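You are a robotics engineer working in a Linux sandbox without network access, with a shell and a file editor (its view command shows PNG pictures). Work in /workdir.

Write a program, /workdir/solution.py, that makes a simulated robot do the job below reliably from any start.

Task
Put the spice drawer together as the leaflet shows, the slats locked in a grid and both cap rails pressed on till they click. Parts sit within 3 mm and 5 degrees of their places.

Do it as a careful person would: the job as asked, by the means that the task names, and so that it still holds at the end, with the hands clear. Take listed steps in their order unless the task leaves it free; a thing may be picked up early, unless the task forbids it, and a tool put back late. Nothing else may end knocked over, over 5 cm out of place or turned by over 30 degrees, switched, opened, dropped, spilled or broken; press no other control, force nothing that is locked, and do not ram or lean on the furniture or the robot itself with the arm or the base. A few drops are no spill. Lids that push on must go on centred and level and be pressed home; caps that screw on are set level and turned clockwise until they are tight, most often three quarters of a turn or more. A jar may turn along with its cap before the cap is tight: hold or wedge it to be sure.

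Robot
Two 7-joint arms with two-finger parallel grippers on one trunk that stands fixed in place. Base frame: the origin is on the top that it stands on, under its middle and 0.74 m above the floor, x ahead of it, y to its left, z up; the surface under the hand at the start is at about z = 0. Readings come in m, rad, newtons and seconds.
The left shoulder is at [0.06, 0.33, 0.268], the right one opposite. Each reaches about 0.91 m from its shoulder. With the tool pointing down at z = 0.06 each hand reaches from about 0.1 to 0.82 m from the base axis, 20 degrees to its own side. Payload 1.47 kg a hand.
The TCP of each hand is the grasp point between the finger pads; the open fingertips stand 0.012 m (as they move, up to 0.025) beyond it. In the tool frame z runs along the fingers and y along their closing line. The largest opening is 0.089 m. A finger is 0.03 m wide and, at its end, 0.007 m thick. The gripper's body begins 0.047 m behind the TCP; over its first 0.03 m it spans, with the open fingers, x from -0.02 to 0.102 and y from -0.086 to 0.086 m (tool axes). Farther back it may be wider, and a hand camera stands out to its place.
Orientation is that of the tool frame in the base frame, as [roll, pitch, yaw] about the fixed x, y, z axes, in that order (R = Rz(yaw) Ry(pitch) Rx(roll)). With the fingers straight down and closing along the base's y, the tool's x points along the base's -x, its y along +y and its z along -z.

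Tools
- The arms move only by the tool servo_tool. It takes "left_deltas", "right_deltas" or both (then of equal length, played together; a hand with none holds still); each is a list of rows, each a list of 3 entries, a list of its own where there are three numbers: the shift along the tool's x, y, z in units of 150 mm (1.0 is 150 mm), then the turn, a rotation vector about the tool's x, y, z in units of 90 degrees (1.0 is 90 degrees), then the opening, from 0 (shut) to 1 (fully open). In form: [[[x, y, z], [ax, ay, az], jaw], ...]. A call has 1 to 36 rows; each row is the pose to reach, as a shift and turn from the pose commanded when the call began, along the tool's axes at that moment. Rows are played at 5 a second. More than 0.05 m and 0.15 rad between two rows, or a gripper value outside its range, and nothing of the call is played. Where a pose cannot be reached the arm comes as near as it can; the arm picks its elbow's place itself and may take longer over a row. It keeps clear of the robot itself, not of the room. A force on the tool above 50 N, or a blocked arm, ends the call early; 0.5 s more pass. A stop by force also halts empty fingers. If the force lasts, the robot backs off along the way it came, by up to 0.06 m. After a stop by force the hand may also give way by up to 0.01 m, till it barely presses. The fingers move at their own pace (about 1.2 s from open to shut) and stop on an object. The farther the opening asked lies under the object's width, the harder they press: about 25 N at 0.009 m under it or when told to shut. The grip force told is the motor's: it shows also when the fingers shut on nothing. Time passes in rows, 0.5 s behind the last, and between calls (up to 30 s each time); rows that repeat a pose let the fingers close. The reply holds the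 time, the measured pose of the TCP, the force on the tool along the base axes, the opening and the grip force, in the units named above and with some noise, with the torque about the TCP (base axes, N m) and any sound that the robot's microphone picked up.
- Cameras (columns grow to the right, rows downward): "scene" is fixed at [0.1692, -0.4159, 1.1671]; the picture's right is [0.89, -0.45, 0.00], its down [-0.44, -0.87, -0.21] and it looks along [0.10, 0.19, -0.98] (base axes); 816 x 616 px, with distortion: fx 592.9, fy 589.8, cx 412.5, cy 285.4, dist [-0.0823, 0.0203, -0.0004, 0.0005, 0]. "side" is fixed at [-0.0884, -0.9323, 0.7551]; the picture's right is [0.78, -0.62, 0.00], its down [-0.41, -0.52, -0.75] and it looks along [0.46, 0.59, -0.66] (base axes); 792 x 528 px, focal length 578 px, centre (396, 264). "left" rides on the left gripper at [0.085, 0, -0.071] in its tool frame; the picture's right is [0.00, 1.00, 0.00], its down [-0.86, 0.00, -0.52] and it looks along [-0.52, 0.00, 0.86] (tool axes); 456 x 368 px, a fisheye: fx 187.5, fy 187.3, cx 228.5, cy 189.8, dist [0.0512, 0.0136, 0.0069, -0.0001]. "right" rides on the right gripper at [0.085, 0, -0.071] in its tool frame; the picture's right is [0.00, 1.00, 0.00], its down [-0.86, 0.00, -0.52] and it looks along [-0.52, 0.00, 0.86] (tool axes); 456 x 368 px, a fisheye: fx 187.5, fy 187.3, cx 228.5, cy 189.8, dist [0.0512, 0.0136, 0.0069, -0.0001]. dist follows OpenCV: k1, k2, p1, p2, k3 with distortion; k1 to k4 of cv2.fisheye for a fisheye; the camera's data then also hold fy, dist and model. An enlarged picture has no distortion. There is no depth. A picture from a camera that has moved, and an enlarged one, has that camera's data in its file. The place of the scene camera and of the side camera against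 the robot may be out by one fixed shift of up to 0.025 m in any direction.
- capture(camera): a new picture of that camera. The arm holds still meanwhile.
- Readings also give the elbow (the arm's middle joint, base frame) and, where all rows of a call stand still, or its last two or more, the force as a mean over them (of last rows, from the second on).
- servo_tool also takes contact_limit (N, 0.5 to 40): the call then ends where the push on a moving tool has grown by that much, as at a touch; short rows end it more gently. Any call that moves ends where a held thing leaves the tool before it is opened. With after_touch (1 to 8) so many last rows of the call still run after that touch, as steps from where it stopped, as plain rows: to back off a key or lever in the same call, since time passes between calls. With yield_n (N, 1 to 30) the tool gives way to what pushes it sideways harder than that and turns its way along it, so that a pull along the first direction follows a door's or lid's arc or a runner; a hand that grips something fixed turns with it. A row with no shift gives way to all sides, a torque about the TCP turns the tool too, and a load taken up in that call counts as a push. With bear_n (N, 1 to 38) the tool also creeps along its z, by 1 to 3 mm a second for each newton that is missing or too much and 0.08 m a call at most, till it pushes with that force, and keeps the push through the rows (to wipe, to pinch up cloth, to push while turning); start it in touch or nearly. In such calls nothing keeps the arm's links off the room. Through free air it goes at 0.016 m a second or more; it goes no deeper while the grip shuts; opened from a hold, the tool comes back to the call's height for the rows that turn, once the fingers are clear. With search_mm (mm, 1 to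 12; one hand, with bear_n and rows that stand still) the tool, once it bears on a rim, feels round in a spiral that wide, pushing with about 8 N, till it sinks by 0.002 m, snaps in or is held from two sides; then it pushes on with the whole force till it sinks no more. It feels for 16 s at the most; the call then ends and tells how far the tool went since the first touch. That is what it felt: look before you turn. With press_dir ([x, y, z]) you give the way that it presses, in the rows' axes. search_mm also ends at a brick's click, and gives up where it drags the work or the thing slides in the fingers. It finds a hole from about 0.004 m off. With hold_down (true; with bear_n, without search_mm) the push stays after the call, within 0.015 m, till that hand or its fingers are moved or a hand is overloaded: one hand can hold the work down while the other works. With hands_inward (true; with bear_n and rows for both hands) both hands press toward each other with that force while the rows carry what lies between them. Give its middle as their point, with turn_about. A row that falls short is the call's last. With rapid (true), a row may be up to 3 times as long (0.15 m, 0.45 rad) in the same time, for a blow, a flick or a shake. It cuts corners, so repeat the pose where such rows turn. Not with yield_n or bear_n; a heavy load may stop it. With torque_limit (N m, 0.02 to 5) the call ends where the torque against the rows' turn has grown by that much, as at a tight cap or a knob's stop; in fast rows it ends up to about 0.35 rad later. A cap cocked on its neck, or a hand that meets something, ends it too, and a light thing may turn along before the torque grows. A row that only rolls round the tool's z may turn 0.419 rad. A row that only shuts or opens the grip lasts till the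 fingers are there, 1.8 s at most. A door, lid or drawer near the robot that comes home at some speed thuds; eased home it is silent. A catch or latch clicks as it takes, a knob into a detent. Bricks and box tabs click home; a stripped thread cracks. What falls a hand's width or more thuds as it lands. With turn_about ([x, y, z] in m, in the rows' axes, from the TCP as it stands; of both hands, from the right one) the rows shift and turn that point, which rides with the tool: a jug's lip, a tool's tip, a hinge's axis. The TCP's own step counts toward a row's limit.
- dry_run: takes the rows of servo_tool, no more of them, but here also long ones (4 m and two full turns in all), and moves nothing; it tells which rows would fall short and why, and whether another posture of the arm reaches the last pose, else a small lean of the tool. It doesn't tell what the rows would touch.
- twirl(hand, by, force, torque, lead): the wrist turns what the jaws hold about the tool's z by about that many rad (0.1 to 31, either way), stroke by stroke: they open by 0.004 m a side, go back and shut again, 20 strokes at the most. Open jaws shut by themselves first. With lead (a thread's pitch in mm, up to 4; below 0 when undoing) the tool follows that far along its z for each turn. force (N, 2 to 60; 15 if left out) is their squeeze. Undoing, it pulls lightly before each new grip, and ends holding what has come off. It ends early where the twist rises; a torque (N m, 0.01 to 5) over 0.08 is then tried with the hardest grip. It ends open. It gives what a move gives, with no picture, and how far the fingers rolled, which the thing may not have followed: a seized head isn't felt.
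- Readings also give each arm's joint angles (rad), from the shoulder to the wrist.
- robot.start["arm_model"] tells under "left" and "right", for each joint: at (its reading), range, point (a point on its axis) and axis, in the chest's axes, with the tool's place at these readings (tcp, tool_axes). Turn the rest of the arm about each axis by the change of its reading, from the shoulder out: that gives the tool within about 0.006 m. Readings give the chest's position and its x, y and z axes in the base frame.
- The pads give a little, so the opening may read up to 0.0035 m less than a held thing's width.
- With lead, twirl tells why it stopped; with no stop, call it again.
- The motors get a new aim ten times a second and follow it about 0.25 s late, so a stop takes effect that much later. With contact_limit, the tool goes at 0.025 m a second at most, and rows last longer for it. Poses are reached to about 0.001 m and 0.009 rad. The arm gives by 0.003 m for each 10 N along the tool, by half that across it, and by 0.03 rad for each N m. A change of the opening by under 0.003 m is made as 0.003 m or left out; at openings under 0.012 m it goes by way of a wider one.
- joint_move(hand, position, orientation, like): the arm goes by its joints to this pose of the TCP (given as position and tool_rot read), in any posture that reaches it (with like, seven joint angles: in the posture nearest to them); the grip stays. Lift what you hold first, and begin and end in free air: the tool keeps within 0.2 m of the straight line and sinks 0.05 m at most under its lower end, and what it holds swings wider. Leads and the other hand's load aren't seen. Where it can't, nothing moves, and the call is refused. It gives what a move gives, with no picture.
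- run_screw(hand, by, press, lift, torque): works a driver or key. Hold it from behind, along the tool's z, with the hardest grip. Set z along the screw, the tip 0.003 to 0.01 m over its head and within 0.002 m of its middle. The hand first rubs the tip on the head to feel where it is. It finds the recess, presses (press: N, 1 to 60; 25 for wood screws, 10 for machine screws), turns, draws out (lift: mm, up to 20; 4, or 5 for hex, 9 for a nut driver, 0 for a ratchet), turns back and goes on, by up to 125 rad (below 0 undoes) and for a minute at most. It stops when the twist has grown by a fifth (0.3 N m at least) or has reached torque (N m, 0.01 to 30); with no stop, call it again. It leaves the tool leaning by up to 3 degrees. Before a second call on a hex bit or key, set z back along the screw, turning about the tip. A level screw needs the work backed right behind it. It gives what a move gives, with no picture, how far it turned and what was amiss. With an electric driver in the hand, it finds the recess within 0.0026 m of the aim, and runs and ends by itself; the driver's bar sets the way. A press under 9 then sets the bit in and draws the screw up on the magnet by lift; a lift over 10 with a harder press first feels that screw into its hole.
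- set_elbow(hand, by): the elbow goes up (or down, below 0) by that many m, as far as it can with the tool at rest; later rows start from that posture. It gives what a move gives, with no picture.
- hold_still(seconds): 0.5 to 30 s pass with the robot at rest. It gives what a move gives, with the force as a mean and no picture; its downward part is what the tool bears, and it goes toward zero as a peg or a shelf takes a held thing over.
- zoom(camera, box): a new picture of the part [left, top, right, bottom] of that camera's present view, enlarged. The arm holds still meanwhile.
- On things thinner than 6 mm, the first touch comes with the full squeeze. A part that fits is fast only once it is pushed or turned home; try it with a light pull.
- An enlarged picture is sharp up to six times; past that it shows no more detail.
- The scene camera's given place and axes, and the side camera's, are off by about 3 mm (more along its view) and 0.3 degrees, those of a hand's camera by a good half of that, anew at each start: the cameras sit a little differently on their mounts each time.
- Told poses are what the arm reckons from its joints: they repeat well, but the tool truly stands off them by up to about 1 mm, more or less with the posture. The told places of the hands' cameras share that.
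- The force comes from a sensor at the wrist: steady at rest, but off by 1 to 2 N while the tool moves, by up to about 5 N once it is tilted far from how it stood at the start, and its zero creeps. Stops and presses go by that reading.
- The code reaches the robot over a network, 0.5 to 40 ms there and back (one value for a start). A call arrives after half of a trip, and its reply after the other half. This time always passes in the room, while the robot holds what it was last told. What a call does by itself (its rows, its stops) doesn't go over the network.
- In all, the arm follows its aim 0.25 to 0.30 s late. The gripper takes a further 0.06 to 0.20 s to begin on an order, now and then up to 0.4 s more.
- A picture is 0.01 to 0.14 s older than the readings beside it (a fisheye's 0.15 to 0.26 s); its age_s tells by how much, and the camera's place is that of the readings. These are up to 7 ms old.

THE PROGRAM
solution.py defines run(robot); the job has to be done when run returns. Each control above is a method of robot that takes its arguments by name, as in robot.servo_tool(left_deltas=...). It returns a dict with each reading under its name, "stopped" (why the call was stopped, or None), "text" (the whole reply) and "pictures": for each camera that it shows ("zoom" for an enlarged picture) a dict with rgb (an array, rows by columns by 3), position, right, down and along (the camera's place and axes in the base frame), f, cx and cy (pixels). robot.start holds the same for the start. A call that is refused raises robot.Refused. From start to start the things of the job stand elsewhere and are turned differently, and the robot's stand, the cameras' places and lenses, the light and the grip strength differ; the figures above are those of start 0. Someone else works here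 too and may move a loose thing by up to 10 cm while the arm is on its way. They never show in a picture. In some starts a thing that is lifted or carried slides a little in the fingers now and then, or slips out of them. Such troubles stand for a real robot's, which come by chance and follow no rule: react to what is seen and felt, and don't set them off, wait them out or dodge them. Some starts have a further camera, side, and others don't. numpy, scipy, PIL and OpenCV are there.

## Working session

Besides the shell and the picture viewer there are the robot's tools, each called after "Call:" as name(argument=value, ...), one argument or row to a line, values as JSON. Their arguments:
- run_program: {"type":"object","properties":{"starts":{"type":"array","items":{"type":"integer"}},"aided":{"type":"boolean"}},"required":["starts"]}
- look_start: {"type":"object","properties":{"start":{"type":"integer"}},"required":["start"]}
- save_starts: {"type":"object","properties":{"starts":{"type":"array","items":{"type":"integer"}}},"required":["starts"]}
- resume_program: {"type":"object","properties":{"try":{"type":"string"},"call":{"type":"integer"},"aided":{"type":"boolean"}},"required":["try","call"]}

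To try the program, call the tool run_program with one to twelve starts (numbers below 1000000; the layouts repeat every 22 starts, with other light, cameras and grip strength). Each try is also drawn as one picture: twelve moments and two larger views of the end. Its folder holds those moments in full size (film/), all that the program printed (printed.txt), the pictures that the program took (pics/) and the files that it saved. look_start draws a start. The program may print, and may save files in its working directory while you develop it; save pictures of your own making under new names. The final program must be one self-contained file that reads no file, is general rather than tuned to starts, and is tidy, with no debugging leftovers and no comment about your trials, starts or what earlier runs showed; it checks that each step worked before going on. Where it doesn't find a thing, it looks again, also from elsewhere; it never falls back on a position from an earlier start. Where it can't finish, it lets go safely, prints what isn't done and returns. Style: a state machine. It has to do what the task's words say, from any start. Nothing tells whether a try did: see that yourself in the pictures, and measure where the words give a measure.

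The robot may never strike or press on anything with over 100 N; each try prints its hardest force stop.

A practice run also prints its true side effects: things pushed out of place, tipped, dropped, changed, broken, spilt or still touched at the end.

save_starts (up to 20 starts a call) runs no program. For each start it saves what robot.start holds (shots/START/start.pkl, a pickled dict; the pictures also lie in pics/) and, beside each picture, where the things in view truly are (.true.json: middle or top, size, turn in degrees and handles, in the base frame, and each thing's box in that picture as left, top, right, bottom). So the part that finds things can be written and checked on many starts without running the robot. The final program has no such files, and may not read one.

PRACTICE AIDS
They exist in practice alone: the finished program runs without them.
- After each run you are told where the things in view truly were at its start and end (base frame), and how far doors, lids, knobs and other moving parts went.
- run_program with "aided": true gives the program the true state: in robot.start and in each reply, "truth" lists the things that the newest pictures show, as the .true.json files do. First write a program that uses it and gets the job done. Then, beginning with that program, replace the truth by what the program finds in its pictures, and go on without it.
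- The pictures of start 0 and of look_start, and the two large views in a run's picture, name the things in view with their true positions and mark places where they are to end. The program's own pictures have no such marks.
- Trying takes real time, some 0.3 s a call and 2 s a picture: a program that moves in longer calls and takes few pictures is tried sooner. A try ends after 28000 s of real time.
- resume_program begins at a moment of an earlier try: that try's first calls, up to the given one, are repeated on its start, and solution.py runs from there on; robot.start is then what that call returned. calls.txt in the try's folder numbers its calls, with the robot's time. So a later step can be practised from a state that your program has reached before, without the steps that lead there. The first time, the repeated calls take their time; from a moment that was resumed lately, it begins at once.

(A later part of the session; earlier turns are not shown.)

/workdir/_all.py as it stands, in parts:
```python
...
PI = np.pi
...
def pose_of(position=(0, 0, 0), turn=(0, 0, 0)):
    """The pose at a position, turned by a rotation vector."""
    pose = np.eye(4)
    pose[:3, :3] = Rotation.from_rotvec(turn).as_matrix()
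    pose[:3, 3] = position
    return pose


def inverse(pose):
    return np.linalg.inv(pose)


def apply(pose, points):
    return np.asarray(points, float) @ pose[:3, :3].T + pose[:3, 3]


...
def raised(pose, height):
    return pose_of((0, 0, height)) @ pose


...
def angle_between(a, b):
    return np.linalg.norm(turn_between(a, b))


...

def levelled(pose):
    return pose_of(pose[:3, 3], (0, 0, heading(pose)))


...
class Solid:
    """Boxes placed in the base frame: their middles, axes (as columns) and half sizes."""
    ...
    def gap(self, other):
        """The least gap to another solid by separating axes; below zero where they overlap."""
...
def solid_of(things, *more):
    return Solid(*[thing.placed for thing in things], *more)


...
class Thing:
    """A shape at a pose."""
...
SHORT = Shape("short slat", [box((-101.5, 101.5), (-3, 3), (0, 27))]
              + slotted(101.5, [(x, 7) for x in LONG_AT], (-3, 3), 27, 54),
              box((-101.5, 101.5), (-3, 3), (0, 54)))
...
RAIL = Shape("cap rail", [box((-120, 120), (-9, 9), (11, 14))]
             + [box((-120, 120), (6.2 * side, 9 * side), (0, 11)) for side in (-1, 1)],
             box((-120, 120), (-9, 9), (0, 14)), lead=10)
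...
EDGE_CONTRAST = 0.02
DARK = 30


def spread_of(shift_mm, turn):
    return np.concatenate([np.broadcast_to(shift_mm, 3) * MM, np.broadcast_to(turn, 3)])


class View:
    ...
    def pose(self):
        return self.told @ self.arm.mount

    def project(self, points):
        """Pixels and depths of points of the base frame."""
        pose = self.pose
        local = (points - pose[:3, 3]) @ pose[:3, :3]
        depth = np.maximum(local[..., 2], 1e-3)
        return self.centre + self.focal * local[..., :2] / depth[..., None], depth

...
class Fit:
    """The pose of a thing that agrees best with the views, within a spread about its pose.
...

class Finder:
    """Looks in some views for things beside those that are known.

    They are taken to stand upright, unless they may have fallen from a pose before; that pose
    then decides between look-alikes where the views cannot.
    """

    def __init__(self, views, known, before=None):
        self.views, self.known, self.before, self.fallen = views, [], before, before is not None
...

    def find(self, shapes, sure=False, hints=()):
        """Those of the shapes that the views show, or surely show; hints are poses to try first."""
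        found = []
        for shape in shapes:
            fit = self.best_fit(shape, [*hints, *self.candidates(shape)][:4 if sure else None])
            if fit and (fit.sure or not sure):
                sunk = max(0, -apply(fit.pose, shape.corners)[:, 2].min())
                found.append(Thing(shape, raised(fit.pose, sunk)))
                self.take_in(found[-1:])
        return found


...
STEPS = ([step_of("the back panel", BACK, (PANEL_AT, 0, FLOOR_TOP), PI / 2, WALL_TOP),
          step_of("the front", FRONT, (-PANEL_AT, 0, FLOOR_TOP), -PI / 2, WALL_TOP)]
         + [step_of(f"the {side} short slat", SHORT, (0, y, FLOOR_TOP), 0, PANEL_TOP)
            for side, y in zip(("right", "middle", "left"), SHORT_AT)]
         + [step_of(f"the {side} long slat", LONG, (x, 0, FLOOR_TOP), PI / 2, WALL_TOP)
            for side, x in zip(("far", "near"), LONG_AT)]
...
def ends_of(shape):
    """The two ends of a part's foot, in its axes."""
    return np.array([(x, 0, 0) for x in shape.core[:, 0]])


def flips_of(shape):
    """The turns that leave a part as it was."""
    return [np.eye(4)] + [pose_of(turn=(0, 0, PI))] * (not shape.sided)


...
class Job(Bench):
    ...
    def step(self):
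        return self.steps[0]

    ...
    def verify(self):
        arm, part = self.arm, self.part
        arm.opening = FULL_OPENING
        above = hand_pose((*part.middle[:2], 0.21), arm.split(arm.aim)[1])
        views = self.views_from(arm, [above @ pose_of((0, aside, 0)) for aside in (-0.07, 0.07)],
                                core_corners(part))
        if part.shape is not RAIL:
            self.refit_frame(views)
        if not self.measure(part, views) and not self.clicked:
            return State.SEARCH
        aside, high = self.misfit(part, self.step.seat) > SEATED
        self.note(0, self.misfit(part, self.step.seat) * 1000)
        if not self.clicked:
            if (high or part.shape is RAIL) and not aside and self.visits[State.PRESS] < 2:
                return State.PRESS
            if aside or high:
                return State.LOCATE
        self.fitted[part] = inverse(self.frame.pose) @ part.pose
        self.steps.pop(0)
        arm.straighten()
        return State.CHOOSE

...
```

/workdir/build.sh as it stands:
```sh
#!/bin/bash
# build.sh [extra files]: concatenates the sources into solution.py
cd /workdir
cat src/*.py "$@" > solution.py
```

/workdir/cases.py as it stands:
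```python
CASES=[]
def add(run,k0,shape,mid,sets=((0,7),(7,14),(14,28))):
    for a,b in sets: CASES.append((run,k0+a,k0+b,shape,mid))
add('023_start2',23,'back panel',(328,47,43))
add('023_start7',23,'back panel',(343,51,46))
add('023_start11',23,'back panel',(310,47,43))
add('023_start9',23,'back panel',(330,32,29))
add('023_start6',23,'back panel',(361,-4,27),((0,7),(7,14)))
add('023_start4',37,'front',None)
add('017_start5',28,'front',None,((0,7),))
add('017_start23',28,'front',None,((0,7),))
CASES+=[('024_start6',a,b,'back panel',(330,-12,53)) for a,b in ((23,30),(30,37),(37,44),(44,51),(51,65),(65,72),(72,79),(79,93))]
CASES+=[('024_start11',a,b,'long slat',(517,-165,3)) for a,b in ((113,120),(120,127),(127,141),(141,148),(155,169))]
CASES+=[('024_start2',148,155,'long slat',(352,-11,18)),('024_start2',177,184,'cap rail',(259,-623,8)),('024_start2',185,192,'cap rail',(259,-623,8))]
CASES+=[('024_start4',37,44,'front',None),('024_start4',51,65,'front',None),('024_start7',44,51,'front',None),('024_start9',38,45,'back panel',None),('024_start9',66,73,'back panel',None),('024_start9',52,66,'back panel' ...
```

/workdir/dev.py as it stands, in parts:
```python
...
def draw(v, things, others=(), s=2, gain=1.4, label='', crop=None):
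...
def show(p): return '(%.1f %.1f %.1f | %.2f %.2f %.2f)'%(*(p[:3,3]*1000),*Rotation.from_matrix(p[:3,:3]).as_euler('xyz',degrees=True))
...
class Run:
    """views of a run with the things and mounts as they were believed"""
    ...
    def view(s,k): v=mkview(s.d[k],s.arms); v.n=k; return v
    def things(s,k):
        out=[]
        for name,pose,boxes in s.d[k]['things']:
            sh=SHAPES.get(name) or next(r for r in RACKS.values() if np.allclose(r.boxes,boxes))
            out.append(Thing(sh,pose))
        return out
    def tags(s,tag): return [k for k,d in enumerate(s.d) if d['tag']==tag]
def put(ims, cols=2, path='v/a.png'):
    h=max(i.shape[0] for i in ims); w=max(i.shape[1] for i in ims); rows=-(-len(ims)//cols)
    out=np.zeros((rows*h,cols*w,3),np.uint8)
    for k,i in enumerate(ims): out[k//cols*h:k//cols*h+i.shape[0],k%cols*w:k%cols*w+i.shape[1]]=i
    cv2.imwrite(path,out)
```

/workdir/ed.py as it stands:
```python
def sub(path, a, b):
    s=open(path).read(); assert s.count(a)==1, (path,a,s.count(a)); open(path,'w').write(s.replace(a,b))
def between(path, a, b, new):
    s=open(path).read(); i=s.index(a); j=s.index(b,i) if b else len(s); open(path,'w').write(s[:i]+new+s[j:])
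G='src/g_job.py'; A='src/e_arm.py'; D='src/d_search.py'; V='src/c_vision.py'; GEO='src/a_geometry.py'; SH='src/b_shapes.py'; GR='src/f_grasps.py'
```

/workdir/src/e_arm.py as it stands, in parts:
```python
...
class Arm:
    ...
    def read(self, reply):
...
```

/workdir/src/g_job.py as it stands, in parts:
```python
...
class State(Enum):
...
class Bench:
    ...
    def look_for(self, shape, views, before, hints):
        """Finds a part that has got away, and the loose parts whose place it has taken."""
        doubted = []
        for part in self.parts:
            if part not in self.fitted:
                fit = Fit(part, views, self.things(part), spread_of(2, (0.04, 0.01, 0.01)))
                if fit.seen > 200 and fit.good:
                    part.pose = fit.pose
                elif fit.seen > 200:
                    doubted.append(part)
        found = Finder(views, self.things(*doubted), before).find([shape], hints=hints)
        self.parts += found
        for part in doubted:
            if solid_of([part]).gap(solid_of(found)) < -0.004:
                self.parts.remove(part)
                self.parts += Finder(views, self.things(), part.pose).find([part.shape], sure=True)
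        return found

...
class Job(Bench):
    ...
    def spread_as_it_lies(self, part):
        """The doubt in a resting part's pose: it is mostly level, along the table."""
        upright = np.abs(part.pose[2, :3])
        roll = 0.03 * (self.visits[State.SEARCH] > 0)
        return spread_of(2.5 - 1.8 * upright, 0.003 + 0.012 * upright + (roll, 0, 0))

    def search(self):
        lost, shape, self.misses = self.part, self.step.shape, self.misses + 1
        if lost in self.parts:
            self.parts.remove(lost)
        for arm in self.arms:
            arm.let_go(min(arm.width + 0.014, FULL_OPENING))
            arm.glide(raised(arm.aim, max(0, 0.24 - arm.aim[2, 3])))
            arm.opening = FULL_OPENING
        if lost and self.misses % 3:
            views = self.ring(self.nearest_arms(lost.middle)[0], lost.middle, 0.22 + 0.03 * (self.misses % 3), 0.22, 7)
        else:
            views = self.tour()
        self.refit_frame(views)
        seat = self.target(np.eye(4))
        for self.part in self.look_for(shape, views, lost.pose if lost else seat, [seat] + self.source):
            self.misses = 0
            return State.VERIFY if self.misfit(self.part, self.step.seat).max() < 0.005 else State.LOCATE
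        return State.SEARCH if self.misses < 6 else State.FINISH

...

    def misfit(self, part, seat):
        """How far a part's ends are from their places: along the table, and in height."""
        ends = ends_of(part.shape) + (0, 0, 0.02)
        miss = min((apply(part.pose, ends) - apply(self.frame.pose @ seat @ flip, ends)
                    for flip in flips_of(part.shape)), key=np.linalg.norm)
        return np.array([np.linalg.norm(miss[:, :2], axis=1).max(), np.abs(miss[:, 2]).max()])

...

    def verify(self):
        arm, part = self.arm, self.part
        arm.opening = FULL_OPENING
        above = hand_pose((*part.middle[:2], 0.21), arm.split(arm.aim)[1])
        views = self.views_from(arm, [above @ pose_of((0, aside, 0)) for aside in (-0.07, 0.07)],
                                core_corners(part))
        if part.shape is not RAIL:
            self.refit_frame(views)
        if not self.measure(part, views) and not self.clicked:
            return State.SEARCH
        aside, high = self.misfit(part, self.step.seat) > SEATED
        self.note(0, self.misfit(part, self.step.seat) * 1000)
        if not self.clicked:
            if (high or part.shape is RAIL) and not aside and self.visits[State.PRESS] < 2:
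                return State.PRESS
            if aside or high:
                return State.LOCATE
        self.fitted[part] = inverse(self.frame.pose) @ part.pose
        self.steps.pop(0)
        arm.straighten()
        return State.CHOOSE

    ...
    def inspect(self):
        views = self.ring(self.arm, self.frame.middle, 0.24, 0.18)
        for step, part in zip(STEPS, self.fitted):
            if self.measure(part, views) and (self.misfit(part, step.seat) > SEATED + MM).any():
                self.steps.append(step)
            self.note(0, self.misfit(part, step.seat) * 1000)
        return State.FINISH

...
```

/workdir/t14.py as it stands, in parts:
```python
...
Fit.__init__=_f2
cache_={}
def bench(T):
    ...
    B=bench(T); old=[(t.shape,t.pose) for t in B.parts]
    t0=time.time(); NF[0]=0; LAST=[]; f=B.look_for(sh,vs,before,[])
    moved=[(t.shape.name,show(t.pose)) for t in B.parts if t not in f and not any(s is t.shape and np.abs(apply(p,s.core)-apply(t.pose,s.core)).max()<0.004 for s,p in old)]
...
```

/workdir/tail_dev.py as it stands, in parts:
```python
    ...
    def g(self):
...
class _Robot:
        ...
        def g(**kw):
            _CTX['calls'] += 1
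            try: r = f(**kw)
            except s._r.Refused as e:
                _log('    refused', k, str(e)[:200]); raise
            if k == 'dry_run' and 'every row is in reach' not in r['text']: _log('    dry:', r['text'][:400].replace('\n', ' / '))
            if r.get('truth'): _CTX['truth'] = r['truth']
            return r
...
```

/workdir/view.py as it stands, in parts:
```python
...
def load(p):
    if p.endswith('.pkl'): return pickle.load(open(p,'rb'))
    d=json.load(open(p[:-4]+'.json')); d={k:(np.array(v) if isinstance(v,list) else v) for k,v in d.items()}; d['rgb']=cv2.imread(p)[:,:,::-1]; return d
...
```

```bash
cd /workdir && cat > t22.py <<'E'
"""verify views: free fit against the seated one, and against seats that are put wrong on purpose"""
from dev import *
for run in sys.argv[1:]:
    r=Run('runs/'+run); S=[s for s in pickle.load(open('runs/'+run+'/states.pkl','rb')) if s['state']=='VERIFY']
    ks=r.tags('verify')[::2]
    for s,k in zip(S,ks):
        T=r.things(k); part=T[s['part']] if s['part']<len(T) else None; step=STEPS[s['done']]; vs=[r.view(k),r.view(k+1)]
        fr=T[0]
        if step.shape is not RAIL:
            f=Fit(fr,vs,T[1:],spread_of((1.5,1.5,0.02),(1e-4,1e-4,0.006))); old=fr.pose; fr.pose=f.pose
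            for i,x in s['fitted']: T[i].pose=fr.pose@x
        O=[t for t in T if t is not part]
        free=Fit(part,vs,O,spread_of((1.5,1.2,3),(0.01,0.015,0.006)))
        seat=min((fr.pose@step.seat@fl for fl in flips_of(part.shape)),key=lambda p:angle_between(p,part.pose))
        tight=spread_of((1,0.8,0.5),(0.003,0.002,0.003))
        res=[Fit(Thing(part.shape,seat@d),vs,O,tight) for d in (np.eye(4),pose_of((0,0,-0.004)),pose_of((0,0,-0.008)),pose_of((0,0,-0.003),(0,0.025,0)),pose_of((0,0.007,0)))]
        def mis(p): 
            e=ends_of(part.shape)+(0,0,0.02); m=apply(p,e)-apply(seat,e); return '%.1f %+.1f %+.1f'%(np.linalg.norm(m[:,:2],axis=1).max()*1e3,m[:,2].min()*1e3,m[:,2].max()*1e3)
        print(run[4:],step.name[4:].ljust(18),'free %.2f [%s] seated %.2f [%s]'%(free.support,mis(free.pose),res[0].support,mis(res[0].pose)),'wrong',' '.join('%.2f[%s]'%(x.support,mis(x.pose)) for x in res[1:]),flush=True)
E
(python t22.py 026_start29 026_start30 026_start31 > /tmp/a.txt 2>&1 &  python t22.py 026_start32 026_start33 026_start34 > /tmp/b.txt 2>&1; wait); cat /tmp/a.txt /tmp/b.txt | cut -c1-200
```

```text
start29 back panel         free 0.68 [1.2 -0.2 +0.2] seated 0.68 [1.3 -0.1 -0.0] wrong 0.49[0.8 -4.4 -4.2] 0.44[2.4 -7.4 -7.3] 0.52[1.7 -5.0 +1.2] 0.19[9.4 +0.2 +0.2]
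start29 front              free 0.64 [1.1 -1.3 -1.1] seated 0.63 [1.1 -1.1 -1.0] wrong 0.63[1.1 -1.7 -1.6] 0.46[1.9 -6.6 -6.6] 0.54[1.5 -6.9 +0.5] 0.29[6.1 -0.6 -0.5]
start29 right short slat   free 0.69 [0.8 -1.3 -0.9] seated 0.69 [0.8 -0.9 -0.8] wrong 0.77[0.7 -1.9 -1.8] 0.49[2.9 -8.2 -8.2] 0.58[1.4 -4.7 +0.2] 0.36[6.2 -0.7 -0.6]
start29 middle short slat  free 0.70 [1.8 -0.7 -0.4] seated 0.70 [1.7 -0.4 -0.4] wrong 0.50[0.9 -2.8 -2.6] 0.43[2.9 -8.7 -8.6] 0.60[1.7 -4.3 +0.6] 0.33[6.8 +0.3 +0.4]
start29 left short slat    free 0.61 [1.1 -0.6 -0.4] seated 0.61 [1.0 -0.4 -0.4] wrong 0.46[1.3 -3.8 -3.8] 0.56[2.9 -8.3 -8.3] 0.53[1.3 -4.2 +0.6] 0.35[5.7 +0.5 +0.6]
start29 far long slat      free 0.73 [1.6 -1.3 -1.0] seated 0.68 [1.1 -0.9 -0.8] wrong 0.78[0.9 -1.9 -1.8] 0.51[2.2 -7.7 -7.7] 0.57[0.7 -5.6 +0.8] 0.42[6.6 -0.6 -0.6]
start29 near long slat     free 0.75 [1.4 -1.5 -1.5] seated 0.70 [0.9 -1.2 -1.1] wrong 0.79[1.0 -2.3 -2.2] 0.50[2.1 -7.9 -7.9] 0.61[1.3 -5.2 +0.8] 0.37[6.1 -1.1 -1.0]
start29 right cap rail     free 0.78 [0.6 -0.7 -0.6] seated 0.75 [0.6 -0.6 -0.5] wrong 0.50[1.5 -3.4 -3.3] 0.55[2.0 -6.8 -6.7] 0.56[1.3 -5.1 +0.7] 0.29[4.7 +0.3 +0.3]
start29 left cap rail      free 0.80 [0.4 -0.7 -0.5] seated 0.79 [0.4 -0.5 -0.5] wrong 0.76[0.4 -1.3 -1.1] 0.55[2.0 -6.7 -6.6] 0.61[1.5 -4.9 +0.8] 0.15[8.5 -0.2 -0.2]
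start30 back panel         free 0.79 [4.0 -5.8 -0.2] seated 0.83 [1.4 -0.4 -0.4] wrong 0.74[2.7 -3.6 -3.6] 0.28[0.7 -8.1 -8.1] 0.76[3.2 -5.7 +0.6] 0.27[8.1 +0.1 +0.2]
start30 back panel         free 0.71 [1.2 -1.1 -0.0] seated 0.70 [1.2 -0.6 -0.3] wrong 0.67[1.2 -1.5 -1.1] 0.43[2.7 -7.7 -7.5] 0.55[2.3 -5.7 +0.6] 0.18[9.4 -0.2 -0.0]
start30 front              free 0.62 [1.1 -0.7 -0.3] seated 0.62 [1.1 -0.5 -0.3] wrong 0.52[1.7 -4.9 -4.9] 0.51[1.7 -5.9 -5.6] 0.56[1.6 -6.6 +0.9] 0.29[6.0 -0.2 -0.1]
start30 right short slat   free 0.72 [0.7 -0.2 +0.2] seated 0.71 [0.8 +0.0 +0.1] wrong 0.54[1.3 -3.7 -3.6] 0.59[2.8 -8.2 -8.1] 0.52[1.4 -4.6 +0.4] 0.41[6.9 +0.0 +0.1]
start30 middle short slat  free 0.73 [0.4 -0.8 -0.4] seated 0.72 [0.3 -0.5 -0.4] wrong 0.69[0.2 -1.4 -1.2] 0.61[3.3 -8.4 -8.4] 0.59[0.7 -4.8 +0.2] 0.35[5.7 +0.4 +0.4]
start30 left short slat    free 0.72 [0.8 +0.2 +0.9] seated 0.68 [0.7 -0.1 -0.1] wrong 0.61[0.8 -1.4 -1.2] 0.64[3.8 -8.5 -8.5] 0.53[0.5 -4.8 +0.3] 0.38[5.9 +0.4 +0.4]
start30 far long slat      free 0.73 [0.6 -0.8 -0.6] seated 0.72 [0.4 -0.6 -0.5] wrong 0.68[0.4 -1.5 -1.4] 0.50[2.1 -7.8 -7.8] 0.54[0.8 -5.5 +0.9] 0.45[6.3 -0.3 -0.2]
start30 near long slat     free 0.74 [0.3 -0.7 -0.5] seated 0.73 [0.2 -0.5 -0.4] wrong 0.72[0.2 -1.6 -1.5] 0.45[1.9 -7.9 -7.9] 0.58[0.9 -5.4 +0.9] 0.45[6.3 -0.3 -0.2]
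start30 right cap rail     free 0.81 [0.8 -1.1 -0.4] seated 0.77 [0.6 -0.7 -0.6] wrong 0.75[0.7 -1.4 -1.1] 0.63[2.1 -7.2 -7.1] 0.53[1.7 -5.2 +0.4] 0.25[4.3 +0.2 +0.3]
start30 left cap rail      free 0.84 [0.8 -0.0 +0.2] seated 0.83 [0.8 +0.0 +0.1] wrong 0.56[1.8 -5.1 -4.9] 0.52[1.9 -7.2 -7.1] 0.56[1.8 -6.4 -0.4] 0.34[8.1 -0.3 -0.3]
start31 back panel         free 0.68 [1.0 -0.3 -0.2] seated 0.68 [0.9 -0.2 -0.1] wrong 0.64[1.0 -1.1 -0.9] 0.41[2.9 -7.4 -7.3] 0.52[0.9 -5.3 +1.1] 0.17[5.2 -0.1 -0.1]
start31 front              free 0.57 [1.3 -5.1 +0.6] seated 0.64 [1.0 -0.4 -0.4] wrong 0.50[1.7 -4.8 -4.6] 0.50[1.8 -5.9 -5.8] 0.57[1.5 -6.5 +0.9] 0.30[6.0 -0.3 -0.1]
start31 front              free 0.57 [1.6 -5.4 +0.2] seated 0.65 [0.8 -0.8 -0.8] wrong 0.64[0.9 -1.3 -1.2] 0.47[2.2 -6.3 -6.3] 0.56[1.6 -6.3 +0.8] 0.30[5.7 -0.4 -0.3]
start31 front              free 0.58 [1.6 -5.3 +0.2] seated 0.64 [0.9 -0.7 -0.6] wrong 0.49[1.4 -4.1 -4.1] 0.47[1.7 -6.2 -6.2] 0.57[1.5 -6.3 +0.8] 0.29[5.9 -0.4 -0.3]
start31 front              free 0.64 [0.9 -1.0 -0.6] seated 0.64 [0.9 -0.8 -0.6] wrong 0.63[0.9 -1.2 -1.2] 0.49[1.4 -6.2 -6.0] 0.52[1.7 -4.6 +1.4] 0.31[5.2 -0.7 -0.6]
start31 right short slat   free 0.68 [1.0 -1.0 -0.8] seated 0.67 [1.0 -0.7 -0.7] wrong 0.68[0.9 -1.7 -1.6] 0.52[2.7 -8.5 -8.4] 0.52[1.0 -4.8 +0.1] 0.38[6.8 -0.5 -0.5]
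start31 middle short slat  free 0.68 [1.1 +1.5 +2.6] seated 0.65 [0.8 +0.6 +0.8] wrong 0.50[1.4 -3.4 -3.4] 0.56[2.6 -7.3 -7.2] 0.50[1.8 -4.8 +0.2] 0.35[6.5 +0.5 +0.5]
start31 left short slat    free 0.72 [1.0 -1.0 +0.0] seated 0.71 [0.9 -0.5 -0.4] wrong 0.65[0.6 -2.1 -2.0] 0.56[2.6 -8.9 -8.9] 0.58[0.8 -4.5 +0.4] 0.35[6.6 -0.9 -0.9]
start31 far long slat      free 0.74 [1.5 -0.8 -0.3] seated 0.73 [1.3 -0.5 -0.4] wrong 0.67[1.2 -1.3 -1.3] 0.64[2.7 -9.3 -9.3] 0.53[1.1 -5.6 +0.8] 0.47[6.3 -0.1 -0.1]
start31 near long slat     free 0.74 [0.7 -1.0 -0.7] seated 0.74 [0.5 -0.7 -0.6] wrong 0.71[0.6 -1.7 -1.6] 0.48[2.4 -7.7 -7.7] 0.62[1.4 -5.5 +0.9] 0.41[6.2 -0.7 -0.6]
start31 right cap rail     free 0.80 [0.7 -0.5 -0.3] seated 0.75 [0.5 -0.4 -0.4] wrong 0.71[0.7 -1.1 -1.1] 0.63[2.4 -7.1 -7.0] 0.53[1.8 -5.5 +0.3] 0.26[4.5 -0.1 -0.0]
start31 left cap rail      free 0.83 [1.6 -1.1 -1.1] seated 0.81 [1.5 -1.0 -1.0] wrong 0.80[1.6 -1.6 -1.5] 0.64[2.0 -7.3 -7.2] 0.63[1.5 -5.0 +0.7] 0.24[4.9 +0.2 +0.2]
start32 back panel         free 0.63 [0.7 -0.8 +0.1] seated 0.63 [0.9 -0.4 -0.1] wrong 0.59[0.9 -1.4 -1.2] 0.39[2.9 -7.8 -7.7] 0.48[1.1 -5.3 +0.9] 0.17[4.9 -0.0 +0.0]
start32 front              free 0.64 [1.5 -1.0 -0.5] seated 0.63 [1.3 -0.7 -0.5] wrong 0.50[1.3 -4.7 -4.7] 0.50[1.4 -5.9 -5.8] 0.56[1.9 -6.6 +0.6] 0.33[6.0 -0.2 -0.1]
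start32 right short slat   free 0.63 [1.3 -1.5 -1.2] seated 0.60 [1.1 -1.0 -1.0] wrong 0.74[1.2 -2.0 -1.9] 0.37[2.1 -7.7 -7.7] 0.54[2.0 -4.4 +0.3] 0.37[5.3 -0.8 -0.8]
start32 middle short slat  free 0.60 [0.8 -1.2 -0.8] seated 0.60 [0.8 -0.6 -0.6] wrong 0.60[0.9 -1.9 -1.8] 0.51[3.8 -8.3 -8.3] 0.50[0.9 -4.6 +0.2] 0.29[6.3 +0.4 +0.4]
start32 left short slat    free 0.58 [1.4 -0.7 -0.5] seated 0.58 [1.4 -0.4 -0.3] wrong 0.46[2.4 -3.5 -3.5] 0.43[2.9 -8.8 -8.7] 0.44[1.0 -4.5 +0.5] 0.33[5.2 -0.4 -0.3]
start32 far long slat      free 0.75 [0.6 -0.5 -0.1] seated 0.75 [0.6 -0.3 -0.2] wrong 0.52[1.4 -4.0 -3.9] 0.65[3.1 -9.1 -9.1] 0.54[1.3 -5.7 +0.9] 0.42[6.1 -0.0 -0.0]
start32 near long slat     free 0.73 [0.8 -0.8 +0.1] seated 0.71 [0.7 -0.3 -0.1] wrong 0.51[1.6 -4.1 -4.0] 0.51[2.1 -7.9 -7.8] 0.57[1.3 -5.9 +0.8] 0.41[6.6 -0.1 -0.0]
start32 right cap rail     free 0.80 [0.1 -0.5 -0.1] seated 0.75 [0.2 -0.3 -0.2] wrong 0.49[1.7 -3.8 -3.7] 0.57[2.7 -6.9 -6.8] 0.55[2.4 -5.7 +0.2] 0.20[4.6 -0.1 -0.0]
start32 left cap rail      free 0.79 [0.6 -1.1 -0.7] seated 0.78 [0.5 -0.7 -0.7] wrong 0.75[0.6 -1.5 -1.3] 0.56[2.0 -6.8 -6.8] 0.60[1.5 -4.9 +0.6] 0.24[4.6 +0.2 +0.3]
start33 back panel         free 0.68 [1.2 -0.0 +0.4] seated 0.68 [1.3 +0.1 +0.2] wrong 0.49[1.3 -4.4 -4.1] 0.47[3.1 -7.3 -7.3] 0.54[2.0 -5.3 +1.2] 0.27[4.8 -0.0 -0.0]
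start33 front              free 0.71 [1.3 -1.5 -1.2] seated 0.71 [1.2 -1.2 -1.0] wrong 0.71[1.3 -1.9 -1.9] 0.52[1.9 -6.9 -6.6] 0.64[1.1 -4.8 +1.4] 0.30[7.8 -1.2 -1.2]
start33 right short slat   free 0.52 [4.7 -0.5 -0.5] seated 0.71 [0.7 -0.5 -0.5] wrong 0.55[2.1 -3.9 -3.9] 0.40[2.1 -7.6 -7.5] 0.63[1.9 -4.6 +0.3] 0.37[5.8 -0.4 -0.3]
start33 right short slat   free 0.67 [3.4 -0.7 -0.5] seated 0.65 [0.9 -0.5 -0.5] wrong 0.62[1.1 -1.7 -1.5] 0.36[0.5 -7.9 -7.9] 0.54[1.4 -4.6 +0.3] 0.33[6.9 -0.7 -0.7]
start33 middle short slat  free 0.70 [1.5 -0.4 -0.2] seated 0.70 [1.5 -0.2 -0.2] wrong 0.49[1.0 -3.3 -3.2] 0.44[2.9 -8.5 -8.5] 0.56[1.5 -4.7 +0.3] 0.34[6.7 +0.6 +0.6]
start33 left short slat    free 0.63 [1.4 -0.3 -0.2] seated 0.62 [1.4 -0.2 -0.1] wrong 0.46[0.7 -3.2 -3.0] 0.47[3.2 -8.5 -8.4] 0.50[2.2 -4.8 +0.3] 0.36[5.4 -0.1 -0.1]
start33 far long slat      free 0.69 [1.0 -1.0 -0.9] seated 0.67 [0.5 -0.7 -0.7] wrong 0.69[0.5 -1.7 -1.6] 0.51[1.8 -7.8 -7.8] 0.54[0.7 -5.7 +0.8] 0.42[6.4 -0.5 -0.4]
start33 near long slat     free 0.71 [0.9 -0.5 -0.2] seated 0.70 [0.7 -0.3 -0.2] wrong 0.64[0.6 -1.4 -1.3] 0.49[1.7 -7.9 -7.8] 0.57[1.4 -5.5 +1.1] 0.40[6.5 -0.4 -0.3]
start33 right cap rail     free 0.78 [0.4 -0.7 -0.7] seated 0.75 [0.3 -0.7 -0.6] wrong 0.71[0.4 -1.4 -1.3] 0.58[3.1 -8.5 -8.4] 0.56[1.5 -5.1 +0.6] 0.31[8.8 -0.3 -0.3]
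start33 left cap rail      free 0.85 [0.7 -0.7 -0.5] seated 0.84 [0.6 -0.6 -0.5] wrong 0.52[1.0 -3.1 -3.1] 0.62[2.0 -6.9 -6.9] 0.62[1.6 -4.9 +0.8] 0.26[4.3 -0.1 -0.1]
start34 back panel         free 0.67 [0.6 -0.4 -0.1] seated 0.66 [0.7 -0.2 -0.2] wrong 0.44[1.3 -4.4 -4.2] 0.41[2.8 -7.4 -7.4] 0.51[0.8 -5.0 +1.2] 0.19[9.4 -0.2 -0.1]
start34 front              free 0.66 [1.8 -1.3 -1.1] seated 0.66 [1.7 -1.1 -1.0] wrong 0.66[1.8 -1.6 -1.6] 0.51[2.3 -6.6 -6.5] 0.56[1.5 -4.7 +1.5] 0.34[5.8 -0.8 -0.6]
start34 right short slat   free 0.67 [1.3 -1.1 -0.4] seated 0.65 [1.0 -0.6 -0.5] wrong 0.66[0.9 -1.7 -1.5] 0.49[3.2 -8.3 -8.3] 0.59[0.8 -4.3 +0.5] 0.33[6.4 -0.7 -0.7]
start34 middle short slat  free 0.66 [1.1 -0.8 +0.5] seated 0.66 [1.0 -0.8 -0.7] wrong 0.64[0.8 -2.1 -1.9] 0.54[3.3 -8.6 -8.6] 0.58[0.9 -4.6 +0.2] 0.35[6.0 +0.2 +0.2]
start34 left short slat    free 0.68 [1.5 -0.3 +1.2] seated 0.66 [1.3 -0.0 +0.1] wrong 0.45[2.2 -3.9 -3.7] 0.57[3.8 -8.3 -8.2] 0.53[1.3 -4.6 +0.5] 0.34[6.5 +0.4 +0.5]
start34 far long slat      free 0.75 [0.7 -0.9 -0.6] seated 0.74 [0.6 -0.7 -0.6] wrong 0.71[0.5 -1.5 -1.4] 0.64[2.5 -9.2 -9.2] 0.61[1.0 -5.6 +0.8] 0.39[5.5 -0.7 -0.6]
start34 near long slat     free 0.74 [0.6 -0.4 -0.3] seated 0.74 [0.5 -0.3 -0.3] wrong 0.69[0.5 -1.4 -1.2] 0.50[2.1 -7.7 -7.6] 0.59[1.2 -5.6 +1.0] 0.41[5.7 -0.4 -0.3]
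start34 right cap rail     free 0.83 [0.3 -1.1 -0.4] seated 0.78 [0.2 -0.8 -0.6] wrong 0.76[0.2 -1.4 -1.1] 0.63[2.4 -7.0 -6.9] 0.55[1.8 -5.5 +0.1] 0.26[4.4 -0.2 -0.1]
start34 left cap rail      free 0.77 [0.6 -1.1 -0.7] seated 0.77 [0.6 -0.7 -0.7] wrong 0.73[0.6 -1.6 -1.3] 0.61[2.0 -6.9 -6.9] 0.61[1.1 -4.8 +0.8] 0.26[4.9 +0.2 +0.2]
```

```bash
cd /workdir && python - <<'E'
from ed import *
sub(GEO,'''def levelled(pose):''','''def cant(pose):
    """How far a pose is rolled, about its x, from lying squarely on one of its four sides."""
    return (np.arctan2(pose[2, 1], pose[2, 2]) + PI / 4) % (PI / 2) - PI / 4


def levelled(pose):''')
sub(D,'''class Finder:''','''def squared(shape, pose):
    """The pose, rolled about the middle of its uppermost side till it lies squarely."""
    top = pose_of(shape.core.mean(axis=0) + np.round(pose[2, :3]) * np.ptp(shape.core, axis=0) / 2)
    return pose @ top @ pose_of(turn=(-cant(pose), 0, 0)) @ inverse(top)


class Finder:''')
sub(D,'''    def find(self, shapes, sure=False, hints=()):''','''    def settled(self, shape, fit):
        """The pose of a fit, squared unless the views speak against that, and not in the table."""
        if abs(cant(fit.pose)) < 0.2:
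            square = Fit(Thing(shape, squared(shape, fit.pose)), self.views, self.known,
                         spread_of(1.5, (0.001, 0.006, 0.006)))
            fit = square if square.support > fit.support - BENEFIT else fit
        return raised(fit.pose, max(0, -apply(fit.pose, shape.corners)[:, 2].min()))

    def find(self, shapes, sure=False, hints=()):''')
sub(D,'''                sunk = max(0, -apply(fit.pose, shape.corners)[:, 2].min())
                found.append(Thing(shape, raised(fit.pose, sunk)))
''','''                found.append(Thing(shape, self.settled(shape, fit)))
''')
sub(V,'''DARK = 30
''','''DARK = 30
BENEFIT = 0.04
''')
sub(G,'''                if fit.seen > 200 and fit.good:
                    part.pose = fit.pose
                elif fit.seen > 200:
                    doubted.append(part)
''','''                if fit.seen > 200 and not fit.good:
                    doubted.append(part)
''')
sub(G,'''        roll = 0.03 * (self.visits[State.SEARCH] > 0)
''','''        roll = 0.03 * (abs(cant(part.pose)) > 0.02)
''')
between(G,'''    def misfit(self, part, seat):''','''    def verify(self):''','''    def seat_of(self, part, step):
        """A step's seat, the way round that is nearest to the part."""
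        return min((self.frame.pose @ step.seat @ flip for flip in flips_of(part.shape)),
                   key=lambda seat: angle_between(seat, part.pose))

    def misfit(self, part, step):
        """How far a part's ends are from their places: along the table, and too high."""
        ends = ends_of(part.shape) + (0, 0, 0.02)
        miss = apply(part.pose, ends) - apply(self.seat_of(part, step), ends)
        return np.array([np.linalg.norm(miss[:, :2], axis=1).max(), miss[:, 2].max()])

    def measure(self, part, step, views):
        """Measures a part in or near its seat; tells whether the views show it."""
        others = self.things(part)
        free = Fit(part, views, others, spread_of((1.5, 1.2, 3), (0.01, 0.015, 0.006)))
        seated = Fit(Thing(part.shape, self.seat_of(part, step)), views, others,
                     spread_of((1, 0.8, 0.5), 0.003))
        fit = seated if seated.support > free.support - BENEFIT else free
        if fit.support > 0.5:
            part.pose = fit.pose
        return fit.support > 0.5

''')
s=open(G).read()
s=s.replace("self.misfit(self.part, self.step.seat).max() < 0.005","self.misfit(self.part, self.step).max() < 0.008")
s=s.replace("self.measure(part, views) and not self.clicked","self.measure(part, self.step, views) and not self.clicked")
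s=s.replace("self.misfit(part, self.step.seat)","self.misfit(part, self.step)").replace("self.misfit(part, step.seat)","self.misfit(part, step)").replace("if self.measure(part, views) and (self","if self.measure(part, step, views) and (self")
open(G,'w').write(s)
open('cases.py','a').write("CASES+=[('026_start33',46,53,'short slat',(315,-247,35)),('026_start33',56,63,'short slat',(313,-250,35)),('026_start30',25,32,'back panel',(420,-180,43)),('026_start32',23,30,'back panel',(318,25,40))]\n")
E
grep -n "misfit\|self.measure(" src/g_job.py; grep -n "^SEARCH" runs/026_start3[034]/log.txt; for r in 30 33 34; do python - <<E
from dev import *
r=Run('runs/026_start$r'); print($r, r.tags('search'))
E
done
```

```text
400:            return State.VERIFY if self.misfit(self.part, self.step).max() < 0.008 else State.LOCATE
611:    def misfit(self, part, step):
636:        if not self.measure(part, self.step, views) and not self.clicked:
638:        aside, high = self.misfit(part, self.step) > SEATED
639:        self.note(0, self.misfit(part, self.step) * 1000)
666:            if self.measure(part, step, views) and (self.misfit(part, step) > SEATED + MM).any():
668:            self.note(0, self.misfit(part, step) * 1000)
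runs/026_start30/log.txt:95:SEARCH [the back panel] call 79 t=197 cpu=53
runs/026_start30/log.txt:587:SEARCH [the right cap rail] call 378 t=729 cpu=87
runs/026_start30/log.txt:702:SEARCH [the right cap rail] call 446 t=805 cpu=112
runs/026_start30/log.txt:818:SEARCH [the right cap rail] call 514 t=879 cpu=132
runs/026_start30/log.txt:934:SEARCH [the right cap rail] call 582 t=954 cpu=153
runs/026_start33/log.txt:157:SEARCH [the front] call 103 t=250 cpu=70
runs/026_start33/log.txt:300:SEARCH [the right short slat] call 201 t=440 cpu=98
runs/026_start33/log.txt:354:SEARCH [the right short slat] call 244 t=555 cpu=115
runs/026_start34/log.txt:245:SEARCH [the right short slat] call 143 t=316 cpu=69
runs/026_start34/log.txt:340:SEARCH [the middle short slat] call 208 t=447 cpu=89
runs/026_start34/log.txt:379:SEARCH [the middle short slat] call 238 t=515 cpu=102
30 [25, 26, 27, 28, 29, 30, 31, 72, 73, 74, 75, 76, 77, 78, 79, 80, 81, 82, 83, 84, 85, 86, 87, 88, 89, 90, 91, 92, 93, 94, 95, 96, 97, 98, 99]
33 [28, 29, 30, 31, 32, 33, 34, 46, 47, 48, 49, 50, 51, 52, 56, 57, 58, 59, 60, 61, 62]
34 [35, 36, 37, 38, 39, 40, 41, 48, 49, 50, 51, 52, 53, 54, 56, 57, 58, 59, 60, 61, 62]
```

```bash
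cd /workdir && python - <<'E'
from ed import *
sub(G,'''            if aside or high:
                return State.LOCATE
''','''            if aside or high or part.shape is RAIL:
                return State.LOCATE
''')
E
sed -i 's/f=B.look_for(sh,vs,before,\[\])/f=B.look_for(sh,vs,before,[T[0].pose@STEPS[len(B.fitted)].seat] if run>"026" else [])/' t14.py
(python t14.py 41 42 > /tmp/a.txt 2>&1 & python t14.py 43 44 > /tmp/b.txt 2>&1; wait); cat /tmp/a.txt /tmp/b.txt; python mkresume.py 026_start30 613 && ./build.sh tail_dev.py /tmp/resume.py
```

```text
41 026_start33 46 short slat (313.6 -243.3 7.5 | 5.51 0.11 0.19) err [-1.  1. -1.] sup 0.61 0.58 fits 10 31s moved [] lost 0
42 026_start33 56 short slat (313.1 -245.1 7.6 | 5.93 -0.04 -0.28) err [ 0.  2. -1.] sup 0.62 0.58 fits 10 24s moved [] lost 0
43 026_start30 25 back panel (418.9 -180.2 10.3 | -0.01 -0.41 89.88) err [-1. -0.  2.] sup 0.67 0.44 fits 47 38s moved [] lost 0
44 026_start32 23 back panel (317.7 25.2 6.0 | 0.01 0.16 -179.87) err [-0.  0.  1.] sup 0.65 0.60 fits 15 23s moved [] lost 0
LOCATE [the right cap rail] call 398 t=760 cpu=107
```

```bash
cd /workdir && python - <<'E'
from dev import *
r=Run('runs/026_start33'); vs=[r.view(k) for k in range(46,53)]; T=r.things(46)
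p=pose_of((0.3136,-0.2433,0.0075),np.radians((5.51,0.11,0.19)))
f0=Fit(Thing(SHORT,p),vs,T,spread_of(1.5,(0.04,0.006,0.006))); print(show(f0.pose),f0.support,f0.seen)
q=squared(SHORT,p); print(show(q))
f=Fit(Thing(SHORT,q),vs,T,spread_of(1.5,(0.001,0.006,0.006))); print(show(f.pose),f.support,f.seen)
for k,v in enumerate(vs):
    a=Fit(Thing(SHORT,f0.pose),[v],T,spread_of(0.01,1e-5)); b=Fit(Thing(SHORT,f.pose),[v],T,spread_of(0.01,1e-5)); print(k,round(a.support,2),a.seen,round(b.support,2),b.seen)
ims=[]
for k in (0,3,5):
    v=vs[k]; px=v.project(apply(f.pose,SHORT.corners))[0]; lo=np.maximum(px.min(0)-20,0).astype(int); hi=(px.max(0)+20).astype(int)
    ims+=[draw(v,[],T,s=2,crop=(*lo,*hi)),draw(v,[Thing(SHORT,f.pose)],T,s=2,crop=(*lo,*hi))]
put(ims,2)
E
```

```text
(313.6 -243.3 7.5 | 5.61 0.11 0.19) 0.6118505941819457 1369
(313.6 -248.5 7.3 | -0.00 0.10 0.19)
(313.7 -248.4 7.7 | 0.01 0.04 0.14) 0.5137580531245615 1348
0 0.46 187 0.48 199
1 0.73 219 0.61 189
2 0.53 219 0.48 195
3 0.7 189 0.54 198
4 0.68 191 0.44 186
5 0.64 177 0.55 186
6 0.54 187 0.5 195
```

View /workdir/v/a.png

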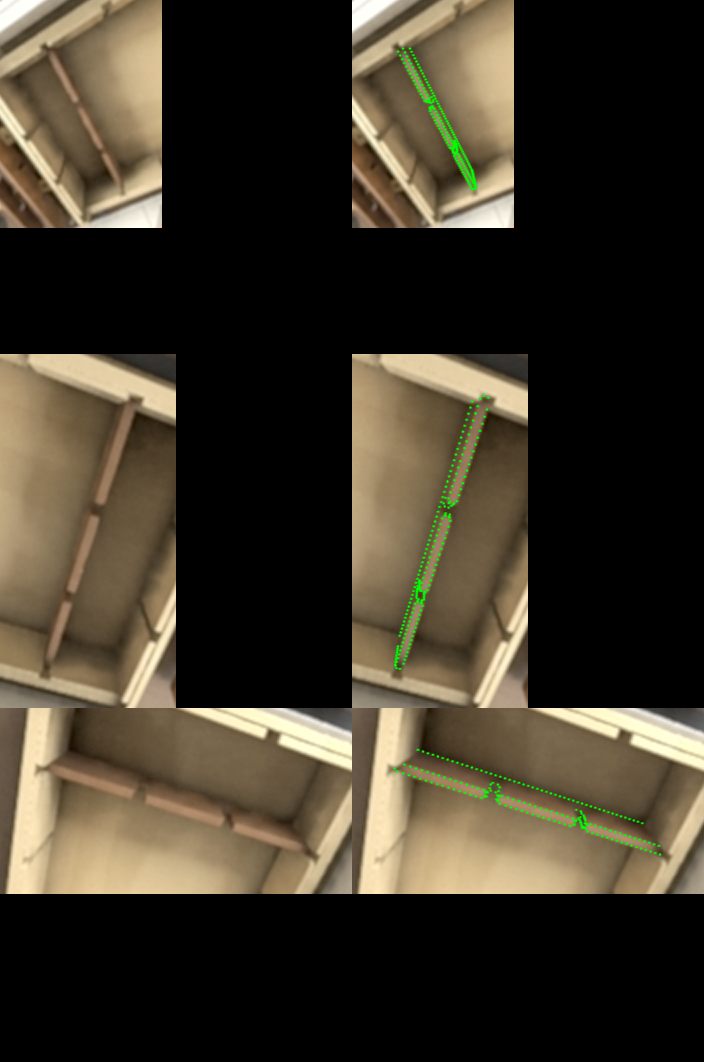

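```bash
cd /workdir && cat > /tmp/hook.py <<'E'
_st=Finder.settled
def _st2(self,shape,fit):
    sq=Fit(Thing(shape, squared(shape, fit.pose)), self.views, self.known, spread_of(1.5, (0.001, 0.006, 0.006)))
    K=solid_of(self.known); g=lambda p:Solid((p,shape.boxes)).gap(K)*1000
    if abs(cant(fit.pose))<0.25: print('   cant %.1f up %.2f sup %.2f sq %.2f gap %.1f sq %.1f'%(np.degrees(cant(fit.pose)),fit.pose[2,2],fit.support,sq.support,g(fit.pose),g(sq.pose)),end=' | ')
    return _st(self,shape,fit)
Finder.settled=_st2
E
sed 's/^cache_={}/cache_={}; exec(open("\/tmp\/hook.py").read())/' t14.py > t14b.py; (python t14b.py even > /tmp/a.txt 2>&1 & python t14b.py odd > /tmp/b.txt 2>&1; wait) ; cat /tmp/a.txt /tmp/b.txt | cut -c1-190
```

```text
Still running in the background as job /tmp/bash_jobs.1000/0fc95c38082e (pid 7446).
```

Call:
resume_program(
  try="026_start30",
  call=398,
)

```text
start 30: the program ran to its end; ended at 828 s after 43 calls; force stops 0; side effects: none; picture: runs/027_start30/film.png
truly, at the start (base frame, m): drawer back panel middle [0.33, 0.025, 0.04], turned -180.0 degrees; spice drawer front middle [0.33, -0.499, 0.055], turned 0.0 degrees; short divider slat middle [0.33, 0.078, 0.032], turned 0.0 degrees; short divider slat middle [0.33, 0.126, 0.032], turned 0.0 degrees; short divider slat middle [0.33, 0.174, 0.032], turned 0.0 degrees; long divider slat middle [0.33, -0.385, 0.032], turned 0.0 degrees; long divider slat middle [0.33, -0.433, 0.032], turned 0.0 degrees; cap rail middle [0.35, 0.315, 0.007], turned 91.0 degrees; cap rail middle [0.337, -0.668, 0.007], turned -59.0 degrees; drawer leaflet middle [0.586, -0.13, 0.133], turned -91.0 degrees; drawer frame middle [0.315, -0.18, 0.046], turned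 -90.0 degrees
truly, at the end (base frame, m): drawer back panel middle [0.419, -0.18, 0.043], turned 90.0 degrees; spice drawer front middle [0.189, -0.18, 0.058], turned -90.0 degrees; short divider slat middle [0.315, -0.247, 0.035], turned 0.0 degrees; short divider slat middle [0.315, -0.18, 0.035], turned 0.0 degrees; short divider slat middle [0.315, -0.113, 0.035], turned 0.0 degrees; long divider slat middle [0.349, -0.18, 0.035], turned 90.0 degrees; long divider slat middle [0.282, -0.18, 0.035], turned 90.0 degrees; cap rail middle [0.35, 0.315, 0.007], turned 91.0 degrees; cap rail middle [0.315, -0.318, 0.086], turned -90.0 degrees
Not done: the left cap rail
extra {'locate': -8, 'pick': -8, 'align': -8, 'insert': -8, 'press': -1, 'verify': -8} t=828 cpu=2
```

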